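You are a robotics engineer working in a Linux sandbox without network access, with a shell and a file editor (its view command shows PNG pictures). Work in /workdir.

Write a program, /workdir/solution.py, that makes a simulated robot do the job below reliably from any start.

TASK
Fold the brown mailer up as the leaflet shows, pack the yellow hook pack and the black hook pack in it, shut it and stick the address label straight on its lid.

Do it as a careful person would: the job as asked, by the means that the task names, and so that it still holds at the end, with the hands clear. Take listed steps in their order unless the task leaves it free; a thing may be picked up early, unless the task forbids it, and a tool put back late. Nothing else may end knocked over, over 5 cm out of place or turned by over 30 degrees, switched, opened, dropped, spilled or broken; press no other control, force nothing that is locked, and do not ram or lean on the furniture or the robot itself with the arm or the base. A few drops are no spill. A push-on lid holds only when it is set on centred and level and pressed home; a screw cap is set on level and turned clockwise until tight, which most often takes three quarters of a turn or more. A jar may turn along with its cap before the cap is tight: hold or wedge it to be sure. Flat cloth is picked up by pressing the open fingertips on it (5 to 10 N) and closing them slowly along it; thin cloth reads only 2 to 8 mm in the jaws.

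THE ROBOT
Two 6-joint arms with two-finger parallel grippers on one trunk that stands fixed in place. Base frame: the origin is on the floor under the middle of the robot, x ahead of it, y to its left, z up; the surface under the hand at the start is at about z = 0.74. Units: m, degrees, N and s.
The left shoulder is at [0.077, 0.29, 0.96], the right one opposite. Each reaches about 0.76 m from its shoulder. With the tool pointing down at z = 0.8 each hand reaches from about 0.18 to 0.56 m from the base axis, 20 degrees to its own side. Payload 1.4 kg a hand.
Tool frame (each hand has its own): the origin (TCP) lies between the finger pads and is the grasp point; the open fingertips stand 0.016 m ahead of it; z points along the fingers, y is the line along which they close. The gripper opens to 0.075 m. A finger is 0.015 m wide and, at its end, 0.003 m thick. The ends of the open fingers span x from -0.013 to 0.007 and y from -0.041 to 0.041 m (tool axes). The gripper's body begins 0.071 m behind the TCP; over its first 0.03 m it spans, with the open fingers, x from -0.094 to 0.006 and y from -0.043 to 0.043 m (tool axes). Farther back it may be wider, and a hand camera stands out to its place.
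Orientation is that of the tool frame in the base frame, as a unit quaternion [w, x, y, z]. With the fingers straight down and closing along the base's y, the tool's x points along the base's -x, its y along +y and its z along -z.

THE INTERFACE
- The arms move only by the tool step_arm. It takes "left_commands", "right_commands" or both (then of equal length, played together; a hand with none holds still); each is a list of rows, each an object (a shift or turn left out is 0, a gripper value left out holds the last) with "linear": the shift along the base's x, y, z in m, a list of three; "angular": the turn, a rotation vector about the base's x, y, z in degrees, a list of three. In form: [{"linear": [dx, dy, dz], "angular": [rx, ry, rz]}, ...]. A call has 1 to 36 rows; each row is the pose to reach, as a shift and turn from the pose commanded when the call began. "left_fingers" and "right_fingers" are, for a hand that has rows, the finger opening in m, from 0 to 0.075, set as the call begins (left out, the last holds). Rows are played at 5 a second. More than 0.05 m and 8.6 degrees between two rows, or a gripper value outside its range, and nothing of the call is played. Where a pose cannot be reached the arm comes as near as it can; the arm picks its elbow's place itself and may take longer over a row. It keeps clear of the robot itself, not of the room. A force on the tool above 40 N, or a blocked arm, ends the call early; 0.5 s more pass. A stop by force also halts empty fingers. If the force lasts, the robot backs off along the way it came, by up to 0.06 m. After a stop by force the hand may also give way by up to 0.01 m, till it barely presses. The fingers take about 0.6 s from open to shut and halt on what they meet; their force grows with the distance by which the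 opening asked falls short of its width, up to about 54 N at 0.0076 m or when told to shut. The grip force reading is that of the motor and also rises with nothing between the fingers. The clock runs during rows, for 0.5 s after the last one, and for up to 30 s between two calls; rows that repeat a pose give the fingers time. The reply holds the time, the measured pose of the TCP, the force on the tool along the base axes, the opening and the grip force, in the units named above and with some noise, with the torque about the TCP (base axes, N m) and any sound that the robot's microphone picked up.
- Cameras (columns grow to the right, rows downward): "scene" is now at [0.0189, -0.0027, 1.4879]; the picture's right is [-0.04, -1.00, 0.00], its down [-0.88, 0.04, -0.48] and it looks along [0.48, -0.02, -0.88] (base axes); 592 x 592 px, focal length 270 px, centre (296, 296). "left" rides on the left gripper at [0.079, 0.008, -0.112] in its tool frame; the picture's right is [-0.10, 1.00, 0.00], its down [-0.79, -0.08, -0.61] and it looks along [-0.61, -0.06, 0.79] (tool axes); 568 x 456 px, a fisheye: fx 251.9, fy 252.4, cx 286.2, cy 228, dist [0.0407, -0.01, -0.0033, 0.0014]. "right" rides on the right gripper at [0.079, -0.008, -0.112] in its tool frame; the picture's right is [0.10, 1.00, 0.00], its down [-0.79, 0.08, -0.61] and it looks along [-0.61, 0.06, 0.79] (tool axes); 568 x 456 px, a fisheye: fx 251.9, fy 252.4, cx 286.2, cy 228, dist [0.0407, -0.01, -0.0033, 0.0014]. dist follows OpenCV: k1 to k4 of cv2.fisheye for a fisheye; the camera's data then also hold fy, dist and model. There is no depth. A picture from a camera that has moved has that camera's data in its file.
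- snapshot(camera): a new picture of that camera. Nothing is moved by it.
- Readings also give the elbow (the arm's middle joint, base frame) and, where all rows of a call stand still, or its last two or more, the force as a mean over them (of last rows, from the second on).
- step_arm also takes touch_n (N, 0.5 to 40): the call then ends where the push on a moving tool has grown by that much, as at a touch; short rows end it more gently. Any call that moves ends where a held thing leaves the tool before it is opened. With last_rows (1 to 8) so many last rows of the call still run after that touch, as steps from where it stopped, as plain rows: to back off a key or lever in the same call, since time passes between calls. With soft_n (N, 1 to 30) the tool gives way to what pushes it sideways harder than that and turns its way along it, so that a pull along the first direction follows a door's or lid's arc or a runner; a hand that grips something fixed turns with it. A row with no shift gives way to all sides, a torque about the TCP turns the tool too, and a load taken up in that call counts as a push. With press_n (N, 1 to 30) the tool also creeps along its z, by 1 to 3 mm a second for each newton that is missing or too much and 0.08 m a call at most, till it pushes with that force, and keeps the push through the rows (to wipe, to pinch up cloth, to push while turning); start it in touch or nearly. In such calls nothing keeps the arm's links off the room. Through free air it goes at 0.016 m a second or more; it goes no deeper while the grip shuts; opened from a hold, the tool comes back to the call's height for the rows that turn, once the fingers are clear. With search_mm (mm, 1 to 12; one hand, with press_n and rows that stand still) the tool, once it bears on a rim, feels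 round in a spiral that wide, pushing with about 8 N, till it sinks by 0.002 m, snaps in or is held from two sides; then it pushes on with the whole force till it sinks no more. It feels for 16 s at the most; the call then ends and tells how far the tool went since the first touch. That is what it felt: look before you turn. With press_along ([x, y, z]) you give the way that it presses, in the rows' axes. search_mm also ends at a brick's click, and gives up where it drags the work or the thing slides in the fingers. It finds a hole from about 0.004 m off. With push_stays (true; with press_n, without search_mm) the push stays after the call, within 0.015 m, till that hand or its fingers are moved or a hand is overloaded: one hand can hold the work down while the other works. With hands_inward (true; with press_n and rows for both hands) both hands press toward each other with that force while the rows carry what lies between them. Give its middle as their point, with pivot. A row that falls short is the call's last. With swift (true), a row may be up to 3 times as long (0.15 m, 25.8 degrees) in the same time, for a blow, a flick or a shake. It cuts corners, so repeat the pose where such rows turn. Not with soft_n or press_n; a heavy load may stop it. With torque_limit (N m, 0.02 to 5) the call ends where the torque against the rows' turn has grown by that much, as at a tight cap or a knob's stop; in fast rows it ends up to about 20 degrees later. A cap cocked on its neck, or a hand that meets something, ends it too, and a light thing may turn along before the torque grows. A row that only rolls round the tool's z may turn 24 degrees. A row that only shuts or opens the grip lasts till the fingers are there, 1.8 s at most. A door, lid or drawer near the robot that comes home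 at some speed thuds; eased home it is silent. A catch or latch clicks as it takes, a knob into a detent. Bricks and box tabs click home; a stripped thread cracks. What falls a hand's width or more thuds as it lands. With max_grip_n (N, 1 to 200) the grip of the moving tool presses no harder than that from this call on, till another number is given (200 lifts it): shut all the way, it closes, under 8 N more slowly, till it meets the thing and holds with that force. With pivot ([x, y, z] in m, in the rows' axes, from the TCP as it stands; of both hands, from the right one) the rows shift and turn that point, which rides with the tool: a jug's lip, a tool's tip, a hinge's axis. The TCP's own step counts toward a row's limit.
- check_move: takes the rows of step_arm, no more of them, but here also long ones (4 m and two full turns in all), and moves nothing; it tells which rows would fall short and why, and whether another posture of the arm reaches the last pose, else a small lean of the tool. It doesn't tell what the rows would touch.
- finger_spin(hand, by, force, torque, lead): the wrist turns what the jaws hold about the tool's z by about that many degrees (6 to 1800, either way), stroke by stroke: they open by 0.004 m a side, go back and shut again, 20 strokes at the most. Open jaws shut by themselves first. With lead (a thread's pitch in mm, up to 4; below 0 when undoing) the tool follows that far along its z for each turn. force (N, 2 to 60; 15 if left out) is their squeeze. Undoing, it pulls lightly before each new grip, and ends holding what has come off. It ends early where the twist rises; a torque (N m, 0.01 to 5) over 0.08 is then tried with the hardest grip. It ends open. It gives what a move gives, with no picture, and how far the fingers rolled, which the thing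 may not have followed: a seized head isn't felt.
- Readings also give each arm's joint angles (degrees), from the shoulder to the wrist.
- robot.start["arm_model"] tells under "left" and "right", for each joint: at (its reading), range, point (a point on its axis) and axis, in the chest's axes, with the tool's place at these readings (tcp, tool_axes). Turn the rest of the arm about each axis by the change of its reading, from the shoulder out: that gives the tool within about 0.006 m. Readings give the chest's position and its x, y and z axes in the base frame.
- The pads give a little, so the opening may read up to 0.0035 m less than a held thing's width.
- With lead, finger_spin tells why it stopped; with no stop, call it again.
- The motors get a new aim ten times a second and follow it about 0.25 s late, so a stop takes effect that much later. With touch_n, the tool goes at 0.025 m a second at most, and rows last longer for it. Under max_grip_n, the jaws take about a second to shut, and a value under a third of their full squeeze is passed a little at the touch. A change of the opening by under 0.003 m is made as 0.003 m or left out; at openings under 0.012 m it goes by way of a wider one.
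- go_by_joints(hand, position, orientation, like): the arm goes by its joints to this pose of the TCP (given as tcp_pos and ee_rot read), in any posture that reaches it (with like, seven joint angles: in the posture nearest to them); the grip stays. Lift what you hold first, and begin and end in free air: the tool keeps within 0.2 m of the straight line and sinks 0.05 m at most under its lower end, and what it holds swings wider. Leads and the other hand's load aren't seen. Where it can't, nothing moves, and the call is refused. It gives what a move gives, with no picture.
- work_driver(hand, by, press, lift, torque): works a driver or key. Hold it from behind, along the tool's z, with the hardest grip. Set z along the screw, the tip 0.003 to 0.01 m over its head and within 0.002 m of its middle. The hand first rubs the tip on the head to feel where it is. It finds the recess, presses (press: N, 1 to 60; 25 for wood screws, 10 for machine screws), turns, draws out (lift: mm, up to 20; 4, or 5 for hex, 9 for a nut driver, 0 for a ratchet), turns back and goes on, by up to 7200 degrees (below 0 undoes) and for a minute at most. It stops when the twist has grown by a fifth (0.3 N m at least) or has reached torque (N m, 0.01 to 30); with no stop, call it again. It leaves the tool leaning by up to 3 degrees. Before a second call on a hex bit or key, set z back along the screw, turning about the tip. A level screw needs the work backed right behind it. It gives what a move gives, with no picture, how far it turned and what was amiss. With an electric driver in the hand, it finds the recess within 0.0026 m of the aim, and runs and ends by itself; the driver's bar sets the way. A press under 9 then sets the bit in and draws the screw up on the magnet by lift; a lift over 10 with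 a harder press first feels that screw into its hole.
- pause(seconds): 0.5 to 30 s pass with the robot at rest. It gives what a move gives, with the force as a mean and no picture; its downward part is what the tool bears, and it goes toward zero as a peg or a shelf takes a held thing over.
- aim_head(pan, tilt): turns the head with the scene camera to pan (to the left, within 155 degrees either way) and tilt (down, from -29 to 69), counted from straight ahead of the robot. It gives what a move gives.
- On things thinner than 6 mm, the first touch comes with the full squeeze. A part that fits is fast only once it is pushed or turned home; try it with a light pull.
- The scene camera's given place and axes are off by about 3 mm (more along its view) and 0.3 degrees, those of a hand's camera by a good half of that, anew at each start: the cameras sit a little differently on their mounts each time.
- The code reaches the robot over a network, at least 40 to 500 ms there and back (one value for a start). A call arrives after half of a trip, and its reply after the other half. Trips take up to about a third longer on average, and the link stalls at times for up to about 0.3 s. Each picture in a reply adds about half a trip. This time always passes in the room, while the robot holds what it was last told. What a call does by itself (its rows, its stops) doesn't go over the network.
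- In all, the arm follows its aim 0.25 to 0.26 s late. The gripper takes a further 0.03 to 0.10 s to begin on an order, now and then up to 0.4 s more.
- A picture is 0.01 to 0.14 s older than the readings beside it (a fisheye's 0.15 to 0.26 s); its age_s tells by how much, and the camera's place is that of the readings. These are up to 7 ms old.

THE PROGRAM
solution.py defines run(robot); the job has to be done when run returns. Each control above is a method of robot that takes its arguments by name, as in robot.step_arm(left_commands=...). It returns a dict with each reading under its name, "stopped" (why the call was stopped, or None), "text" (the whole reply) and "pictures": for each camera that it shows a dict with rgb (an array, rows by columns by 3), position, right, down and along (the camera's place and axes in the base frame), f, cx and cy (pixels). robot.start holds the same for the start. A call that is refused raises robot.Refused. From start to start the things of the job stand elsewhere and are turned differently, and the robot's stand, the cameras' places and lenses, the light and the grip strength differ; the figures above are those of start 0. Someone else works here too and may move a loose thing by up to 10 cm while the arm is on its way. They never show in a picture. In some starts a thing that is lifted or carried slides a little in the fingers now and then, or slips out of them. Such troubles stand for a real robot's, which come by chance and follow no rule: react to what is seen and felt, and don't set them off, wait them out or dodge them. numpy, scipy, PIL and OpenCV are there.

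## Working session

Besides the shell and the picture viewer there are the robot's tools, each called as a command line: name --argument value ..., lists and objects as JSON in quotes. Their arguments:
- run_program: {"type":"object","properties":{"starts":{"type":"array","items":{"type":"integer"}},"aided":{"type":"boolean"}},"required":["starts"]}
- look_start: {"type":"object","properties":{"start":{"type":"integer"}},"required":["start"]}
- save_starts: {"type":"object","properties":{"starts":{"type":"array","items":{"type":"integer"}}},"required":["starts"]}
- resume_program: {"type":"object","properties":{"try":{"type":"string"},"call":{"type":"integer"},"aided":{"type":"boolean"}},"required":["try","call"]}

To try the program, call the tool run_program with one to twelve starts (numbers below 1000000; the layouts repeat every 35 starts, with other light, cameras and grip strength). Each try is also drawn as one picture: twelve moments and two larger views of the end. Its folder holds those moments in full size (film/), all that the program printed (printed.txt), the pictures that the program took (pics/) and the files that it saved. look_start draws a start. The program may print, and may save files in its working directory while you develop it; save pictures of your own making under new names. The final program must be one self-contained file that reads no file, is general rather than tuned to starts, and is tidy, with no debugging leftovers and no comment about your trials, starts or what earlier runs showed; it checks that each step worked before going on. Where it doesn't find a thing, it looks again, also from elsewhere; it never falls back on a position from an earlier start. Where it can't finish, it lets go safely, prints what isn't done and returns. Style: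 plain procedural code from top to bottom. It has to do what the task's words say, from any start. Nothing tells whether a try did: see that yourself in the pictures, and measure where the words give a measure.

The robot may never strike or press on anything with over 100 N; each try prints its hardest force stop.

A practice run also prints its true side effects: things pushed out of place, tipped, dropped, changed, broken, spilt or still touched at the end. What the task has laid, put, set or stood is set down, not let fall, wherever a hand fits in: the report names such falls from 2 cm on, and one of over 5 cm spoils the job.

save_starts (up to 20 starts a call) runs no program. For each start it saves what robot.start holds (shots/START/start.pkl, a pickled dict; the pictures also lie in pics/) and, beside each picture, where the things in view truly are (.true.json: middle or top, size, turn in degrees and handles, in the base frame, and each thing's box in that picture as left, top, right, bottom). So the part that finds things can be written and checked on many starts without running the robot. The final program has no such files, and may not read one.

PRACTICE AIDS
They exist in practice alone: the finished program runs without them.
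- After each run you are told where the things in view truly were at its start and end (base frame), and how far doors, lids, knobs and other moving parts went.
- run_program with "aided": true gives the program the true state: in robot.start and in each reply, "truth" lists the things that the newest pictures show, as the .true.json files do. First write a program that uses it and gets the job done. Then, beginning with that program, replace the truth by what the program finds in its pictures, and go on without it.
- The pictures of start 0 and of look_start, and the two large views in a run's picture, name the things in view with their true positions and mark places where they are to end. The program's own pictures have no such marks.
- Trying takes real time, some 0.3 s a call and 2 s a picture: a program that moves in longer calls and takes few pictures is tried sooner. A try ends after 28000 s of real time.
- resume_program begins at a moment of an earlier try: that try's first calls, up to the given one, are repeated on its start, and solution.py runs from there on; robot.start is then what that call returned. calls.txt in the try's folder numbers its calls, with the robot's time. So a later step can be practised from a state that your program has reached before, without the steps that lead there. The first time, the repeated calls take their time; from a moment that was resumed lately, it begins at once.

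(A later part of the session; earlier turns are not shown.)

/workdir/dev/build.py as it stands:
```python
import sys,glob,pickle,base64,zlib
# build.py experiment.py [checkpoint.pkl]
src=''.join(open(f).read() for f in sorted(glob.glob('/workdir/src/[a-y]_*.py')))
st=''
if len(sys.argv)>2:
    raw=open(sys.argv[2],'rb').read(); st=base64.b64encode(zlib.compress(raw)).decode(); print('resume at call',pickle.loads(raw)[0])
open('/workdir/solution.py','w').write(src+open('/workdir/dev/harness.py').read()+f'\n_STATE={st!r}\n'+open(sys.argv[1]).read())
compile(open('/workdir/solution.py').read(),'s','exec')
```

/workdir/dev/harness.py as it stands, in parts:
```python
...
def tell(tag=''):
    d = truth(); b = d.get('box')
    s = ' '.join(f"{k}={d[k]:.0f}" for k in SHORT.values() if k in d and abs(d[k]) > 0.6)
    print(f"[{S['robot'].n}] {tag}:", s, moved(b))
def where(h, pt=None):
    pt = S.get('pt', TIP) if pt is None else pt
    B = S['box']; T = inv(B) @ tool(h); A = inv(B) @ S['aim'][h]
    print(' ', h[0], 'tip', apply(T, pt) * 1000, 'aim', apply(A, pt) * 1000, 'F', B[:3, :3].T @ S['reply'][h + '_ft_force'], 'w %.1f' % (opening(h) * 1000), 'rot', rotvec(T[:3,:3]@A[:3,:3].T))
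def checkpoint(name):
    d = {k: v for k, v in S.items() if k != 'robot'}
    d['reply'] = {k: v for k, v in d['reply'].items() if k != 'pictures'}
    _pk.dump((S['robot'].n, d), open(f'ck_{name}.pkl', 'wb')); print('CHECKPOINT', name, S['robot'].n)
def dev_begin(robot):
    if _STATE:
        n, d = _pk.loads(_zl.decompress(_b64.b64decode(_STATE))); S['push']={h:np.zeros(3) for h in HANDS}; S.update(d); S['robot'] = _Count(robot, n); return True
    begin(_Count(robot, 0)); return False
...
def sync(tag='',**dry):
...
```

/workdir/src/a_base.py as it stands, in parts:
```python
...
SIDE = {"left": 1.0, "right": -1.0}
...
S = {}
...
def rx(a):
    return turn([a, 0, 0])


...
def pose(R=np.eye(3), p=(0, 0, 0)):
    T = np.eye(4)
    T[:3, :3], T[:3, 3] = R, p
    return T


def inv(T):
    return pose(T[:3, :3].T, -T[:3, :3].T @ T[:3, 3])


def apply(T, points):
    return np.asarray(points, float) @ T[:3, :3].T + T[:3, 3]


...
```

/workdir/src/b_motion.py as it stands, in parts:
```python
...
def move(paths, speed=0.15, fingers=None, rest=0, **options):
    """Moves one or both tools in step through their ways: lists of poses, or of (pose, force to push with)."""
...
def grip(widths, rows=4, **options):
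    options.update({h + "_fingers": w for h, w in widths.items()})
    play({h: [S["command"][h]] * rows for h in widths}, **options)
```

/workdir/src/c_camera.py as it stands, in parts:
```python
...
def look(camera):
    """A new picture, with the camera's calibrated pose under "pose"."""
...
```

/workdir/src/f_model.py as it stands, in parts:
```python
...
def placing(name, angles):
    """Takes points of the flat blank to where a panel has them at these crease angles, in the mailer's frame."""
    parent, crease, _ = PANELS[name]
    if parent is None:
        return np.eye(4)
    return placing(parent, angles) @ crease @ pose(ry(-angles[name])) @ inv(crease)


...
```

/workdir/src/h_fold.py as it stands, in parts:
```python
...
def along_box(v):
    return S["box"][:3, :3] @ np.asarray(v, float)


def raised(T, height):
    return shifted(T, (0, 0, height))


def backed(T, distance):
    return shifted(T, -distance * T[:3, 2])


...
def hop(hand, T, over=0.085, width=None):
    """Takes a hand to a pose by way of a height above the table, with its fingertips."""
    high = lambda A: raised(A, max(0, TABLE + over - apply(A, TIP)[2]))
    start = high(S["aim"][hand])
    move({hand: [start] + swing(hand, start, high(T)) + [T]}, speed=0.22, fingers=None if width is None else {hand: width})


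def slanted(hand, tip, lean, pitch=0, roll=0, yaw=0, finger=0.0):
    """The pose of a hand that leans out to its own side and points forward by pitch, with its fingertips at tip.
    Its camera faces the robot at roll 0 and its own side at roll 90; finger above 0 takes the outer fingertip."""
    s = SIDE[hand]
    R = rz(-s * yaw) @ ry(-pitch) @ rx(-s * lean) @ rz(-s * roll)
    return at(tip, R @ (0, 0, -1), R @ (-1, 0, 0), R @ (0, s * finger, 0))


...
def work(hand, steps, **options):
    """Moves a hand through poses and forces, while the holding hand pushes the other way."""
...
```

```bash
cd /workdir; cat > dev/x9.py <<'EOF'
def run(robot):
    dev_begin(robot); robot=S['robot']
    hand,holder='right','left'; s=SIDE[hand]
    _,G,force=S['hold']
    A=dict(S['angles'])
    def P(a,t,i,r,u,b=0.004):
        return apply(placing(hand+' inner',{**A,hand+' outer':a,hand+' top':t,hand+' inner':i}),(u,s*(0.1561+r),0.0015-b))
    def N(a,t,i): return along_box(rx(s*(a+t+i))[:,2])
    under=lambda v:slanted(hand,(-0.03,s*v,0.007),50,35,-20)
    hop(hand,raised(under(0.235),0.01),width=0)
    E=S['box']@pose(p=(0,-s*0.088,0)); up=E@pose(rx(s*11))@inv(E)@G
    move({holder:[(G,(0,0,-2)),up]},speed=0.08,rest=1); tell('tilted')
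    move({hand:[under(0.235),under(0.19)]},speed=0.1); look(hand)
    move({holder:[G,(G,(0,0,-force))]},speed=0.08); tell('down')
    st=lambda a,t,i,r,u,f,*att,finger=0:(slanted(hand,P(a,t,i,r,u),*att,finger=finger),f*N(a,t,i))
    work(hand,[st(15,2,2,0.038,-0.028,0.2,55,35,-20),st(35,8,6,0.038,-0.025,0.4,60,30,-10),st(50,11,9,0.04,-0.02,0.5,62,25,0)],speed=0.08); where(hand); tell(50)
    w=0.06
    work(hand,[st(60,14,11,0.04,-0.015,0.6,62,25,0,finger=-w/2),st(75,18,14,0.04,-0.015,0.6,62,25,0,finger=-w/2),st(90,22,18,0.04,-0.015,0.8,60,25,0,finger=-w/2)],speed=0.08,fingers={hand:w}); where(hand); tell(90); look(hand)
    work(hand,[st(90,35,30,0.04,-0.015,1,45,25,0,finger=-w/2),st(90,48,42,0.04,-0.015,1.2,34,25,0,finger=-w/2)],speed=0.06,rest=1); where(hand); tell('flat'); look(hand)
    w=0.046
    work(hand,[st(90,65,60,0.035,-0.015,1.5,21,25,0,finger=-w/2)],speed=0.05,fingers={hand:w},rest=1); where(hand); tell(125); look(hand)
    w=0.026
    work(hand,[st(90,80,78,0.035,-0.015,0.5,6,25,0,finger=-w/2)],speed=0.05,fingers={hand:w},rest=1); where(hand); tell(158); look(hand)
    work(hand,[slanted(hand,(-0.015,s*0.085,0.025),0,25,0)],speed=0.05,fingers={hand:0},rest=4); where(hand); tell('pinch'); look(hand)
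    grip({hand:0.04},3); tell('open')
    work(hand,[backed(S['aim'][hand],0.08)]); sync('rel'); look(hand)
    checkpoint('d')
EOF
python3 dev/build.py dev/x9.py runs/042_start0/ck_c.pkl && python3 dev/dry.py
```

```text
resume at call 115
dry ok
```

resume_program --try "042_start0" --call 115 --aided true

```text
start 0: the program ran to its end; ended at 267 s after 19 calls; force stops 0; side effects: sample box front is still touched; picture: runs/043_start0/film.png
truly, at the start (base frame, m): brown mailer middle [0.391, 0.018, 0.741], turned -100.0 degrees; hook pack middle [0.32, 0.259, 0.749], turned -74.0 degrees; brown mailer inside top [0.395, 0.017, 0.743], turned -100.0 degrees; hook pack middle [0.467, 0.33, 0.749], turned 12.0 degrees; address label middle [0.5, -0.372, 0.815], turned -109.0 degrees; brown mailer right front ear middle [0.287, -0.075, 0.741], turned to -0.0 degrees (shut 90.0, open 0.0); brown mailer right outer wall middle [0.37, -0.099, 0.741], turned to -0.0 degrees (shut 90.0, open 0.0); brown mailer right wall top middle [0.364, -0.133, 0.741], turned to 0.0 degrees (shut 90.0, open 0.0); brown mailer right inner wall middle [0.358, -0.165, 0.741], turned to 0.0 degrees (shut 90.0, open 0.0); brown mailer front wall middle [0.306, 0.033, 0.741], turned to 0.0 degrees (shut 90.0, open 0.0); brown mailer right back ear middle [0.456, -0.106, 0.741], turned to 0.0 degrees (shut 90.0, open 0.0); brown mailer left front ear middle [0.327, 0.141, 0.741], turned to -0.0 degrees (shut 90.0, open 0.0); brown mailer back wall middle [0.477, 0.002, 0.741], turned to -0.0 degrees (shut 90.0, open 0.0); brown mailer left outer wall middle [0.413, 0.135, 0.741], turned to -0.0 degrees (shut 90.0, open 0.0); brown mailer left wall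 top middle [0.419, 0.168, 0.741], turned to 0.0 degrees (shut 90.0, open 0.0); brown mailer left inner wall middle [0.425, 0.201, 0.741], turned to 0.0 degrees (shut 90.0, open 0.0)
truly, at the end (base frame, m): brown mailer middle [0.376, 0.002, 0.741], turned -85.0 degrees; hook pack middle [0.32, 0.259, 0.749], turned -74.0 degrees; brown mailer inside top [0.38, 0.002, 0.743], turned -85.0 degrees; address label middle [0.5, -0.372, 0.815], turned -109.0 degrees; brown mailer left front ear middle [0.309, 0.107, 0.771], turned to 0.0 degrees (shut 90.0, open 0.0); brown mailer front wall middle [0.319, -0.003, 0.772], turned to 88.5 degrees (shut 90.0, open 0.0); brown mailer right inner wall middle [0.385, -0.101, 0.814], turned to 60.6 degrees (shut 90.0, open 0.0); brown mailer right front ear middle [0.351, -0.085, 0.771], turned to 89.9 degrees (shut 90.0, open 0.0); brown mailer right wall top middle [0.387, -0.125, 0.792], turned to 31.7 degrees (shut 90.0, open 0.0); brown mailer left outer wall middle [0.365, 0.121, 0.742], turned to 0.6 degrees (shut 90.0, open 0.0); brown mailer right outer wall middle [0.385, -0.105, 0.765], turned to 51.0 degrees (shut 90.0, open 0.0); brown mailer left wall top middle [0.362, 0.154, 0.742], turned to 1.1 degrees (shut 90.0, open 0.0); brown mailer left back ear middle [0.431, 0.117, 0.769], turned to -1.1 degrees (shut 90.0, open 0.0); brown mailer back wall middle [0.441, 0.008, 0.771], turned to 73.4 degrees (shut 90.0, open 0.0); brown mailer left inner wall middle [0.359, 0.187, 0.744], turned to 1.3 degrees (shut 90.0, open 0.0); brown mailer right lid wing middle [0.474, -0.089, 0.853], turned to 0.1 degrees (shut 90.0, open 0.0)
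truly, parts that move: brown mailer right front ear turns from 90 (shut) to 0 (open) degrees: -0 at the start, -0 to 160.8 on the way, 89.9 at the end; brown mailer right outer wall turns from 90 (shut) to 0 (open) degrees: -0 at the start, -0 to 90.5 on the way, 51 at the end; brown mailer right wall top turns from 90 (shut) to 0 (open) degrees: 0 at the start, 0 to 63.9 on the way, 31.7 at the end; brown mailer right inner wall turns from 90 (shut) to 0 (open) degrees: 0 at the start, 0 to 114.4 on the way, 60.6 at the end; brown mailer front wall turns from 90 (shut) to 0 (open) degrees: 0 at the start, 0 to 88.9 on the way, 88.5 at the end; brown mailer right back ear turns from 90 (shut) to 0 (open) degrees: 0 at the start, -1.1 to 163 on the way, 86.7 at the end; brown mailer left front ear turns from 90 (shut) to 0 (open) degrees: -0 at the start, -0 to -0 on the way, 0 at the end; brown mailer back wall turns from 90 (shut) to 0 (open) degrees: -0 at the start, -0 to 80.8 on the way, 73.4 at the end
[117] tilted: F=88 B=72 rfe=90 lbe=-1 lo=2 lt=7 rt=1 ri=1 | box [0.376, 0.0, 0.764] 5.0 t9
[120] down: F=88 B=72 rfe=90 lbe=-1 lo=1 lt=1 li=1 ro=10 rt=6 ri=5 | box [0.376, 0.003, 0.741] 5.0 t0
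  r tip [ -21.5 -149.1   87.9] aim [ -20.  -148.2   90.5] F [-0.4 -1.5 -1.9] w 0.0 rot [-0.5  0.2 -0.1]
[121] 50: F=88 B=72 rfe=90 lbe=-1 rbe=91 lo=1 lt=1 ro=50 rt=8 ri=8 
  r tip [-16.7 -65.8 100.2] aim [-15.  -63.  102.1] F [ 1.9 -3.2 -0.1] w 59.4 rot [-0.4  0.1 -0.5]
[122] 90: F=88 rfe=90 lbe=-1 rbe=92 lo=1 lt=1 ro=90 rt=19 ri=13 
  r tip [-17.1 -43.3  71.5] aim [-15.  -43.1  71.2] F [ 0.3 -2.6  1.7] w 59.4 rot [0.3 0.6 0. ]
[124] flat: F=88 B=72 rfe=90 rbe=101 lo=1 lt=1 ro=90 rt=64 ri=23 
  r tip [-10.6 -45.8  54.8] aim [-15.  -51.1  48.7] F [-2.8 -0.7  3.9] w 45.8 rot [ 1.5 -0.5  0.2]
[126] 125: F=88 B=72 rfe=90 rbe=96 lt=1 ro=90 rt=51 ri=64 
  r tip [ -8.4 -59.3  47.3] aim [-15.  -64.7  32.8] F [-4.  -3.1  8.6] w 27.3 rot [ 1.8 -1.4  0.4]
[128] 158: F=88 B=72 rfe=90 rbe=93 lt=1 ro=90 rt=37 ri=101 
  r tip [ -7.5 -75.9  44. ] aim [-15. -85.  25.] F [-5.2 -4.9 12.8] w 20.6 rot [ 1.8 -1.6  1.1]
[130] pinch: F=88 B=73 rfe=90 rbe=89 lt=1 ro=90 rt=34 ri=114 
[132] open: F=88 B=73 rfe=90 rbe=89 lt=1 ro=89 rt=36 ri=103 
[133] rel: F=88 B=73 rfe=90 lbe=-1 rbe=87 lt=1 ro=51 rt=32 ri=61 | box [0.376, 0.002, 0.741] 5.0 t0
CHECKPOINT d 134
```

```bash
cd /workdir && ls && ls src dev && wc -l src/*.py dev/*.py && ls runs | tail -8
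```

```text
dev
pics
runs
shots
solution.py
src
start0
dev:
att.py
build.py
cal0.pkl
cal7.pkl
cam.py
col.py
col2.py
dry.py
errmodel.py
fitcal.py
fric.py
harness.py
k0.py
k1.py
lib.py
m.png
m0.png
m1.png
m2.png
plans.py
show.py
spheres.pkl
stiff.py
t_blank.py
tab.py
x1.py
x2.py
x3.py
x4.py
x5.py
x5_walls.py
x6.py
x7.py
x8.py
x9.py
x_cal.py

src:
a_base.py
b_motion.py
c_camera.py
d_blank.py
e_setup.py
f_model.py
h_fold.py
  115 src/a_base.py
  164 src/b_motion.py
   46 src/c_camera.py
  119 src/d_blank.py
   29 src/e_setup.py
   50 src/f_model.py
  184 src/h_fold.py
   66 dev/att.py
    8 dev/build.py
   37 dev/cam.py
   32 dev/col.py
   31 dev/col2.py
   72 dev/dry.py
   26 dev/errmodel.py
   55 dev/fitcal.py
   13 dev/fric.py
   62 dev/harness.py
   25 dev/k0.py
   12 dev/k1.py
   14 dev/lib.py
   13 dev/plans.py
   19 dev/show.py
   16 dev/stiff.py
    7 dev/t_blank.py
   15 dev/tab.py
   24 dev/x1.py
   32 dev/x2.py
   16 dev/x3.py
   21 dev/x4.py
   24 dev/x5.py
   49 dev/x5_walls.py
   14 dev/x6.py
   37 dev/x7.py
   22 dev/x8.py
   27 dev/x9.py
   35 dev/x_cal.py
 1531 total
036_start0
037_start0
038_start0
039_start0
040_start0
041_start0
042_start0
043_start0
```

```bash
cd /workdir && cat src/a_base.py src/b_motion.py src/c_camera.py
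```

```text
import cv2
import numpy as np
from scipy.optimize import least_squares
from scipy.spatial.transform import Rotation

HANDS = ("left", "right")
SIDE = {"left": 1.0, "right": -1.0}
TABLE = 0.74
S = {}


class Failed(Exception):
    """A step that could not be done."""


# ---------------------------------------------------------------- poses

def vec(*a):
    return np.array(a, float)


def unit(v):
    return np.asarray(v, float) / np.linalg.norm(v)


def turn(rotvec_deg):
    return Rotation.from_rotvec(np.asarray(rotvec_deg, float), degrees=True).as_matrix()


def rx(a):
    return turn([a, 0, 0])


def ry(a):
    return turn([0, a, 0])


def rz(a):
    return turn([0, 0, a])


def rotvec(R):
    return Rotation.from_matrix(R).as_rotvec(degrees=True)


def pose(R=np.eye(3), p=(0, 0, 0)):
    T = np.eye(4)
    T[:3, :3], T[:3, 3] = R, p
    return T


def inv(T):
    return pose(T[:3, :3].T, -T[:3, :3].T @ T[:3, 3])


def apply(T, points):
    return np.asarray(points, float) @ T[:3, :3].T + T[:3, 3]


def shifted(T, d):
    return pose(T[:3, :3], T[:3, 3] + d)


def between(A, B, f):
    return pose(turn(f * rotvec(B[:3, :3] @ A[:3, :3].T)) @ A[:3, :3], A[:3, 3] + f * (B[:3, 3] - A[:3, 3]))


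DOWN = ry(180)

# ---------------------------------------------------------------- the arms' geometry

LIMITS = np.array([[-148, 173], [-88, 118], [2, 175], [-88, 88], [2, 178], [-118, 118]], float)
UPPER, FORE, FORE_BEND = 0.264, np.hypot(0.245, 0.06), np.degrees(np.arctan2(0.06, 0.245))
WRIST = 0.074
WRIST_TO_TCP = vec(0.044, 0, 0.1663)


def arm_frames(hand, q):
    """Frames of the upper arm, forearm, wrist link, wrist centre and tool at the joint angles q."""
    s = SIDE[hand]
    shoulder = pose(rz(-s * q[0]), (0.06, 0.3 * s, 0.96)) @ pose(ry(q[1]), (0.02, 0, 0))
    elbow = shoulder @ pose(ry(q[2] - 90), (0, 0, UPPER))
    link = elbow @ pose(ry(q[3] - 90), (0.245, 0, 0.06))
    wrist = link @ pose(rx(s * (q[4] - 90)), (0, 0, -WRIST))
    tool = wrist @ pose(rz(s * q[5]) @ DOWN) @ pose(p=WRIST_TO_TCP)
    return shoulder, elbow, link, wrist, tool


def joints_for(hand, T):
    """Joint angles for a tool pose, and how far (degrees) they keep from their limits; below 0: out of reach."""
    s = SIDE[hand]
    centre = T[:3, 3] - T[:3, :3] @ WRIST_TO_TCP - vec(0.06, 0.3 * s, 0.96)
    heading = np.degrees(np.arctan2(centre[1], centre[0]))
    R = rz(-heading) @ T[:3, :3] @ DOWN.T
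    pitch = np.degrees(np.arctan2(R[0, 2], R[2, 2]))
    lean = np.degrees(np.arcsin(np.clip(-R[1, 2], -1, 1)))
    roll = np.degrees(np.arctan2(R[1, 0], R[1, 1]))
    x = np.hypot(centre[0], centre[1]) - 0.02 + WRIST * np.sin(np.radians(pitch))
    z = centre[2] + WRIST * np.cos(np.radians(pitch))
    cosine = (x * x + z * z - UPPER ** 2 - FORE ** 2) / (2 * UPPER * FORE)
    bend = np.arccos(np.clip(cosine, -1, 1))
    q2 = np.degrees(np.arctan2(x, z) - np.arctan2(FORE * np.sin(bend), UPPER + FORE * np.cos(bend)))
    q3 = np.degrees(bend) + FORE_BEND
    q = vec(-s * heading, q2, q3, pitch + 180 - q2 - q3, 90 + s * lean, s * roll)
    margin = min(np.min(q - LIMITS[:, 0]), np.min(LIMITS[:, 1] - q), np.degrees(bend) - 12 - 100 * max(0, cosine - 1))
    return q, margin


def read_pose(reply, hand):
    return pose(Rotation.from_quat(np.roll(reply[hand + "_ee_rot"], -1)).as_matrix(), reply[hand + "_tcp_pos"])


def read_joints(reply, hand):
    return np.delete(np.array(reply[hand + "_joint angles"], float), 2)


# ---------------------------------------------------------------- moving

FRICTION = vec(0.2, 0.68, 0.38, 0.33, 0.34, 0.36)
STIFFNESS = np.radians([80, 80, 80, 10, 10, 10]) / 1.17
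TIP = vec(0.0015, 0, 0.016)


def small(x):
    return pose(turn(x[:3]), np.asarray(x[3:6]) / 1000)


def true_pose(hand, q, error=None):
    """Where the tool really is at the read joint angles q, by the arm's calibration."""
    x = S["error"][hand] if error is None else error
    foot = pose(p=(0.06, 0.3 * SIDE[hand], 0.96))
    sag = np.zeros(6)
    frames = arm_frames(hand, q)
    weight = np.cross(frames[3][:3, 2], [0, 0, 1])
    sag[3], sag[4] = x[18] * weight @ frames[2][:3, 1], x[19] * SIDE[hand] * weight @ frames[2][:3, 0]
    return foot @ small(x[6:12]) @ inv(foot) @ arm_frames(hand, q + x[:6] + sag)[4] @ small(x[12:18])


def motor_joints(hand, T):
    """The joint readings at which the tool really is at T, and their margin to the limits."""
    M = T
    for _ in range(5):
        q, margin = joints_for(hand, M)
        now = true_pose(hand, q)
        M = arm_frames(hand, q)[4]
        M = pose(T[:3, :3] @ now[:3, :3].T @ M[:3, :3], M[:3, 3] + T[:3, 3] - now[:3, 3])
    return joints_for(hand, M)


def wind_up(hand, q, force):
    """How far (degrees) the soft joints must be aimed past q for the fingertips to push with this force."""
    if not np.any(force):
        return np.zeros(6)
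    tips = [apply(arm_frames(hand, q + step)[4], TIP) for step in np.vstack([np.zeros(6), 0.01 * np.eye(6)])]
    return (tips[1:] - tips[0]) @ force / np.radians(0.01) / STIFFNESS


def tool(hand):
    """The tool's pose. A part of the joints' give under a push does not show in their readings."""
    q = joints_for(hand, read_pose(S["reply"], hand))[0]
    return true_pose(hand, q - 0.145 * wind_up(hand, q, S["push"][hand]))


def opening(hand):
    return S["reply"][hand + "_gripper_width"]


def begin(robot):
    S.update(robot=robot, reply=robot.start, error={h: np.zeros(20) for h in HANDS})
    S["command"] = {h: read_pose(robot.start, h) for h in HANDS}
    S["aim"] = dict(S["command"])
    S["lag"] = {h: np.zeros(6) for h in HANDS}
    S["push"] = {h: np.zeros(3) for h in HANDS}
    S["mount"] = {h: inv(S["command"][h]) @ camera_pose(robot.start["pictures"][h]) for h in HANDS}


def play(commands, **options):
    """Sends motor poses, row by row, and keeps track of what is commanded."""
    for hand, poses in commands.items():
        C = S["command"][hand]
        options[hand + "_commands"] = [{"linear": (T[:3, 3] - C[:3, 3]).tolist(),
                                        "angular": rotvec(T[:3, :3] @ C[:3, :3].T).tolist()} for T in poses]
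    reply = S["reply"] = S["robot"].step_arm(**options)
    for hand, poses in commands.items():
        S["command"][hand] = poses[-1]
        if reply["stopped"] or hand + " hand out of reach" in reply["text"]:
            S["command"][hand] = read_pose(reply, hand)
            S["lag"][hand], S["push"][hand] = np.zeros(6), np.zeros(3)
            S["aim"][hand] = tool(hand)
    return reply["stopped"]


def move(paths, speed=0.15, fingers=None, rest=0, **options):
    """Moves one or both tools in step through their ways: lists of poses, or of (pose, force to push with)."""
    ways = {}
    for hand, path in paths.items():
        steps = [step if isinstance(step, tuple) else (step, np.zeros(3)) for step in (path if isinstance(path, list) else [path])]
        ways[hand] = [(S["aim"][hand], S["push"][hand])] + [(T, np.asarray(force, float)) for T, force in steps]
    legs = max(len(way) for way in ways.values())
    ways = {h: way + [way[-1]] * (legs - len(way)) for h, way in ways.items()}
    spin = min(36, 15 + 200 * speed)
    times = [0]
    for i in range(legs - 1):
        times.append(times[-1] + 1e-4 + max(max(
            np.linalg.norm(way[i + 1][0][:3, 3] - way[i][0][:3, 3]) / speed,
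            np.linalg.norm(rotvec(way[i + 1][0][:3, :3] @ way[i][0][:3, :3].T)) / spin,
            np.linalg.norm((way[i + 1][1] - way[i][1]) * [3, 3, 1]) / 20) for way in ways.values()))
    marks = [0]
    for b in times[1:]:
        if b - marks[-1] >= 0.15 or b == times[-1]:
            marks += list(np.linspace(marks[-1], b, 1 + int(np.ceil((b - marks[-1]) / 0.2)))[1:])
    rows = {h: [] for h in ways}
    for hand, way in ways.items():
        before = motor_joints(hand, way[0][0])[0]
        for f in np.interp(marks[1:], times, range(legs)):
            i = min(int(f), legs - 2)
            (A, a), (B, b) = way[i:i + 2]
            q, margin = motor_joints(hand, between(A, B, f - i))
            if margin < -8:
                raise Failed(f"the {hand} arm cannot reach its pose")
            S["lag"][hand] = np.clip(S["lag"][hand] + 4 * (q - before), -FRICTION, FRICTION)
            before = q
            q = q + S["lag"][hand] + wind_up(hand, q, a + (f - i) * (b - a))
            rows[hand].append(arm_frames(hand, np.clip(q, LIMITS[:, 0] + 1, LIMITS[:, 1] - 1))[4])
        rows[hand] += [rows[hand][-1]] * rest
        S["aim"][hand], S["push"][hand] = way[-1]
    rows = thin_out(rows)
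    options.update({h + "_fingers": w for h, w in (fingers or {}).items()})
    for i in range(0, len(next(iter(rows.values()))), 36):
        stopped = play({h: r[i:i + 36] for h, r in rows.items()}, **options)
        if stopped:
            return stopped
    return None


def swing(hand, A, B):
    """A way from pose A to pose B through free air that the joints can follow: a list of poses."""
    straight = [between(A, B, f) for f in np.linspace(0, 1, 9)[1:]]
    a, b = motor_joints(hand, A)[0], motor_joints(hand, B)[0]
    if all(motor_joints(hand, T)[1] > 0 for T in straight[:-1]) and abs(a[5] - b[5]) < 150:
        return straight
    way = [true_pose(hand, a + f * (b - a)) for f in np.linspace(0, 1, 9)[1:-1]]
    return [shifted(T, [0, 0, max(0, U[2, 3] - T[2, 3])]) for T, U in zip(way, straight)] + [B]


def thin_out(rows):
    """Puts in rows where a step would be longer than the robot takes."""
    out = {h: [S["command"][h]] for h in rows}
    for i in range(len(next(iter(rows.values())))):
        n = 1 + int(max(max(np.linalg.norm(r[i][:3, 3] - out[h][-1][:3, 3]) / 0.048,
                            np.linalg.norm(rotvec(r[i][:3, :3] @ out[h][-1][:3, :3].T)) / 8.4) for h, r in rows.items()))
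        for h, r in rows.items():
            out[h] += [between(out[h][-1], r[i], k / n) for k in range(1, n + 1)]
    return {h: r[1:] for h, r in out.items()}


def settle(*hands, within=0.001):
    """Takes out what friction has left between aim and place."""
    for _ in range(2):
        rows = {}
        for hand in hands:
            if np.linalg.norm(tool(hand)[:3, 3] - S["aim"][hand][:3, 3]) > within:
                aim = motor_joints(hand, S["aim"][hand])[0]
                now = joints_for(hand, read_pose(S["reply"], hand))[0]
                lead = joints_for(hand, S["command"][hand])[0] - now
                off = aim - now
                lead = np.where(np.abs(off) < 0.08, lead, np.where(lead * off > 0, lead, 0.7 * FRICTION * np.sign(off)))
                S["lag"][hand] = np.clip(lead, -1.6 * FRICTION, 1.6 * FRICTION)
                q = np.clip(aim + S["lag"][hand], LIMITS[:, 0] + 1, LIMITS[:, 1] - 1)
                rows[hand] = [arm_frames(hand, q)[4]] * 2
        if not rows:
            return
        play(thin_out(rows))


def grip(widths, rows=4, **options):
    options.update({h + "_fingers": w for h, w in widths.items()})
    play({h: [S["command"][h]] * rows for h in widths}, **options)


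# ---------------------------------------------------------------- cameras

def camera_pose(picture):
    u, _, vt = np.linalg.svd(np.stack([picture["right"], picture["down"], picture["along"]], 1))
    return pose(u @ vt, picture["position"])


def look(camera):
    """A new picture, with the camera's calibrated pose under "pose"."""
    picture = dict(S["robot"].snapshot(camera=camera)["pictures"][camera])
    picture["camera"] = camera
    if camera == "scene":
        picture["pose"] = camera_pose(picture) @ S.get("head error", np.eye(4))
    else:
        picture["joints"] = joints_for(camera, camera_pose(picture) @ inv(S["mount"][camera]))[0]
        picture["pose"] = true_pose(camera, picture["joints"]) @ S["mount"][camera]
    picture["smooth"] = cv2.GaussianBlur(picture["rgb"].astype(np.float32), (0, 0), 0.7)
    return picture


def project(picture, points, camera=None):
    c = apply(inv(picture["pose"] if camera is None else camera), points)
    if "dist" not in picture:
        return c[..., :2] / np.maximum(c[..., 2:], 1e-3) * picture["f"] + [picture["cx"], picture["cy"]]
    r = np.hypot(c[..., 0], c[..., 1]) + 1e-12
    angle = np.arctan2(r, c[..., 2])
    scale = angle * np.polyval(list(picture["dist"][::-1]) + [1], angle * angle) / r
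    return c[..., :2] * scale[..., None] * [picture["f"], picture["fy"]] + [picture["cx"], picture["cy"]]


def sample(image, uv):
    uv = np.asarray(uv, np.float32)
    return cv2.remap(image, uv[..., 0], uv[..., 1], cv2.INTER_LINEAR)


def redness(rgb):
    """Above 0 on card, well below 0 on the table top, about 0 on the robot."""
    return (rgb[..., 0] - rgb[..., 1]) / (rgb.sum(-1) + 30)


def plan_view(picture, frame, xs, ys):
    """The picture as seen square onto the plane z = 0 of a frame; rows run along xs, columns along ys."""
    grid = np.stack(np.broadcast_arrays(xs[:, None], ys[None, :], 0.0), -1)
    return sample(picture["smooth"], project(picture, apply(frame, grid)))
```

```bash
cd /workdir && cat src/d_blank.py src/e_setup.py src/f_model.py
```

```text
# ---------------------------------------------------------------- the flat blank
# The mailer's frame: origin under the middle of its floor, x toward the lid, y to the left, z up.

CARD = 0.003
HALF_OUTLINE = np.array([
    (-117.5, 12), (-117.5, 85), (-116, 85), (-116, 116), (-101, 138), (-63, 138), (-57.5, 138), (-57.5, 149),
    (-52.5, 149), (-49.5, 216), (49.5, 216), (52.5, 149), (57.5, 149), (57.5, 138), (63, 138), (101, 138),
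    (116, 116), (116, 85), (119, 83), (130, 102), (145, 114), (168, 128), (201, 128), (219.5, 78), (227.5, 73),
    (267, 73), (278, 69), (282, 58), (282, 0)]) / 1000
OUTLINE = np.vstack([HALF_OUTLINE, HALF_OUTLINE[::-1] * [1, -1]])


def edge_points(polygon, step=0.004):
    """Points along the long sides of a clockwise polygon, with their outward normals."""
    points, normals = [], []
    for a, b in zip(polygon, np.roll(polygon, -1, 0)):
        length = np.linalg.norm(b - a)
        for t in np.arange(0.004, length - 0.003, step) if length > 0.012 else []:
            points.append([*(a + (b - a) * t / length), CARD])
            normals.append([(a[1] - b[1]) / length, (b[0] - a[0]) / length, 0])
    return np.array(points), np.array(normals)


def find_edges(picture, camera, points, normals, reach):
    """Seeks the step from card to table across each point; gives which were found, where, and the normals."""
    uv = project(picture, points, camera)
    along = project(picture, points + 1e-4 * np.cross(normals, [0, 0, 1]), camera) - uv
    across = np.c_[-along[:, 1], along[:, 0]] / np.linalg.norm(along, axis=1, keepdims=True)
    across *= np.sign(np.sum(across * (project(picture, points + 1e-4 * normals, camera) - uv), 1))[:, None]
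    steps = np.arange(-reach - 6, reach + 6.1, 0.5)
    line = sample(picture["smooth"], uv[:, None] + steps[None, :, None] * across[:, None])
    red = redness(line)
    fall = (line[:, 10:-14, 0] - line[:, 14:-10, 0]) * ((red[:, 4:-20] > 0.02) & (red[:, 24:] < -0.05))
    i, k = np.arange(len(uv)), np.clip(fall.argmax(1), 1, fall.shape[1] - 2)
    a, b, c = fall[i, k - 1], fall[i, k], fall[i, k + 1]
    found = (b > 8) & (a > 0) & (c > 0) & (b >= a) & (b >= c)
    t = steps[12 + k] + 0.25 * (a - c) / np.minimum(a - 2 * b + c, -1e-6)
    return found, uv + t[:, None] * across, across


def fit_outline(picture, camera_of, count, reaches, stiffness):
    """Fits count numbers, which give the camera's pose in the mailer's frame, to the blank's outline."""
    points, normals = edge_points(OUTLINE)
    x = np.zeros(count)
    for reach in reaches:
        found, at, across = find_edges(picture, camera_of(x), points, normals, reach)
        if found.sum() < 40:
            return x, 0
        start = x
        fit = least_squares(lambda y: np.r_[
            np.sum((project(picture, points[found], camera_of(y)) - at[found]) * across[found], 1),
            (y - start) * (0.5 if reach > 15 else 0.02), y * stiffness], x, loss="cauchy", f_scale=reach / 4)
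        x = fit.x
    return x, int(np.sum(np.abs(fit.fun[:found.sum()]) < 1))


def on_table(x, y, yaw):
    return pose(rz(yaw), (x, y, TABLE))


def yaw_of(T):
    return np.degrees(np.arctan2(T[1, 0], T[0, 0]))


def find_blank(picture):
    """The pose of the flat blank in a scene picture, or None."""
    cell = 0.006
    xs, ys = np.arange(-0.25, 1.15, cell), np.arange(-0.75, 0.95, cell)
    red = redness(plan_view(picture, pose(p=(0, 0, TABLE + CARD)), xs, ys))
    vote = (np.clip((red - 0.03) / 0.03, 0, 1) - np.clip((-red - 0.03) / 0.04, 0, 1)).astype(np.float32)
    best, half = (0, None), 52
    for yaw in range(-180, 180, 3):
        shape = np.zeros((2 * half + 1, 2 * half + 1), np.uint8)
        corners = (OUTLINE @ rz(yaw)[:2, :2].T)[:, ::-1] / cell + half
        cv2.fillPoly(shape, [np.round(corners * 16).astype(np.int32)], 1, shift=4)
        weights = 2.0 * shape - cv2.dilate(shape, np.ones((7, 7), np.uint8))
        _, score, _, (j, i) = cv2.minMaxLoc(cv2.matchTemplate(vote, weights.astype(np.float32), cv2.TM_CCORR))
        if score > best[0]:
            best = score, on_table(xs[i + half], ys[j + half], yaw)
    if best[1] is None:
        return None
    placed = lambda x: best[1] @ pose(rz(x[0]), (x[1] / 1000, x[2] / 1000, 0))
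    x, hits = fit_outline(picture, lambda x: inv(placed(x)) @ picture["pose"], 3, (6, 4, 3, 2), 0)
    return placed(x) if hits > 120 else None


def calibrate_head(picture, blank):
    """Corrects the scene camera's pose so that the blank has its true size and shape on the table."""
    x, hits = fit_outline(picture, lambda x: inv(blank) @ picture["pose"] @ small(x), 6, (3, 2, 2),
                          vec(2, 2, 2, 0.2, 0.2, 0.1))
    if hits > 120:
        S["head error"] = S.get("head error", np.eye(4)) @ small(x)


def sight_blank(hand, blank):
    """Measures the tool's true pose from a picture of the blank and adds it to the arm's calibration."""
    picture = look(hand)
    guess = inv(blank) @ picture["pose"]
    camera_of = lambda x: pose(turn(x[:3]) @ guess[:3, :3], guess[:3, 3] + x[3:] / 1000)
    sights = S.setdefault("sights", {h: [] for h in HANDS})[hand]
    x, hits = fit_outline(picture, camera_of, 6, (60, 40, 30, 20, 12, 6, 4, 3)[3 * (len(sights) > 1):], 0)
    if hits < 70:
        return False
    sights.append((picture["joints"], blank @ camera_of(x) @ inv(S["mount"][hand])))
    spread = vec(1, 1.5, 1.5, 5, 4, 3, 0.7, 0.7, 0.7, 12, 8, 4, 0.4, 0.4, 0.7, 2.5, 2.5, 2.5, 0.6, 0.6)
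    usual = np.r_[np.zeros(18), 0.6, 0.6]

    def misfit(error):
        out = [(error - usual) / spread]
        for q, seen in sights:
            T = true_pose(hand, q, error)
            out += [rotvec(T[:3, :3] @ seen[:3, :3].T) / 0.35, (T[:3, 3] - seen[:3, 3]) / 0.001]
        return np.concatenate(out)

    S["error"][hand] = least_squares(misfit, S["error"][hand], loss="soft_l1", f_scale=2, max_nfev=8).x
    S["aim"][hand] = tool(hand)
    return True


# ---------------------------------------------------------------- getting ready

def hand_pose(tip, pointing=(0, 0, -1), camera_side=(-1, 0, 0), point=TIP):
    """The tool pose that puts a point of the tool at tip, fingers along pointing, hand camera to camera_side."""
    z = unit(pointing)
    x = unit(np.asarray(camera_side, float) - z * (z @ np.asarray(camera_side, float)))
    R = np.stack([x, np.cross(z, x), z], 1)
    return pose(R, np.asarray(tip, float) - R @ point)


def park(*hands):
    move({h: swing(h, S["aim"][h], pose(DOWN, (0.29, 0.33 * SIDE[h], 0.99))) for h in hands}, speed=0.22)


def calibrate_arm(hand, blank):
    s = SIDE[hand]
    centre = blank[:3, 3]
    toward = np.degrees(np.arctan2(centre[1] - 0.3 * s, centre[0] - 0.06))
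    for dx, dy, height, yaw, pitch, lean in ((0, 0.04, 0.13, 0, 0, 0), (-0.08, 0.1, 0.08, -30, -25, 0),
                                             (-0.04, -0.05, 0.07, 70, 0, -25), (0.08, 0, 0.07, 90, -10, 20),
                                             (0.1, 0.06, 0.08, 0, -30, 20), (0.06, 0.1, 0.07, -80, -10, -20),
                                             (-0.06, 0.06, 0.06, -60, 10, 20), (0, 0.06, 0.1, 20, 10, -15)):
        R = rz(toward) @ ry(pitch) @ rx(s * lean) @ rz(s * yaw) @ DOWN
        T = pose(R, centre + vec(dx, s * dy, height))
        if motor_joints(hand, T)[1] > 3:
            move({hand: swing(hand, S["aim"][hand], T)}, speed=0.2, rest=1)
            sight_blank(hand, blank)



# ---------------------------------------------------------------- the mailer's panels

def make_panels():
    """For each panel: its parent, its crease (x out along the flat panel, z up) and its outline in the flat blank."""
    panels = {}

    def add(name, parent, origin, heading, outline):
        crease = pose(rz(heading), (origin[0] / 1000, origin[1] / 1000, CARD / 2))
        panels[name] = parent, crease, np.c_[np.array(outline, float), np.full(len(outline), 1.5)] / 1000

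    def both(half):
        return half + [(x, -y) for x, y in half[::-1]]

    add("floor", None, (0, 0), 0, both([(-56.5, 88), (56.5, 88)]))
    add("front", "floor", (-56.5, 0), 180, both([(-107.5, 1), (-110.5, 7), (-117.5, 10), (-117.5, 85), (-56.5, 85)]))
    add("back", "floor", (56.5, 0), 0, both([(56.5, 85), (117.5, 85)]))
    add("lid", "back", (117.5, 0), 0, both([(117.5, 77), (227.5, 77)]))
    add("flap", "lid", (227.5, 0), 0, both([(227.5, 73), (267, 73), (278, 69), (282, 58)]))
    ear = [(60, 85), (60, 138), (101, 138), (116, 116), (116, 85)]
    for hand, s in SIDE.items():
        for name, parent, y, outline in (
                ("front ear", "front", 85, [(-x, y) for x, y in ear]), ("back ear", "back", 85, ear),
                ("wing", "lid", 77, [(119, 77), (119, 83), (130, 102), (145, 114), (168, 128), (201, 128), (219.5, 77)]),
                ("outer", "floor", 88.2, [(-57.5, 88.2), (-57.5, 149.3), (57.5, 149.3), (57.5, 88.2)]),
                ("top", hand + " outer", 149.3, [(-52.5, 149.3), (-52.5, 156.1), (52.5, 156.1), (52.5, 149.3)]),
                ("inner", hand + " top", 156.1, [(-52.5, 156.1), (-49.5, 216), (49.5, 216), (52.5, 156.1)])):
            add(f"{hand} {name}", parent, (0, s * y), s * 90, [(x, s * y) for x, y in outline])
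    return panels


PANELS = make_panels()


def placing(name, angles):
    """Takes points of the flat blank to where a panel has them at these crease angles, in the mailer's frame."""
    parent, crease, _ = PANELS[name]
    if parent is None:
        return np.eye(4)
    return placing(parent, angles) @ crease @ pose(ry(-angles[name])) @ inv(crease)


def crease_frame(name):
    return placing(PANELS[name][0], S["angles"]) @ PANELS[name][1]


def on_arc(name, angle, radius, along=0.0, behind=0.0):
    """The point, in the mailer's frame, that lies behind a panel's middle plane when its crease is at this angle."""
    return apply(crease_frame(name) @ pose(ry(-angle)), (radius, along, -behind))
```

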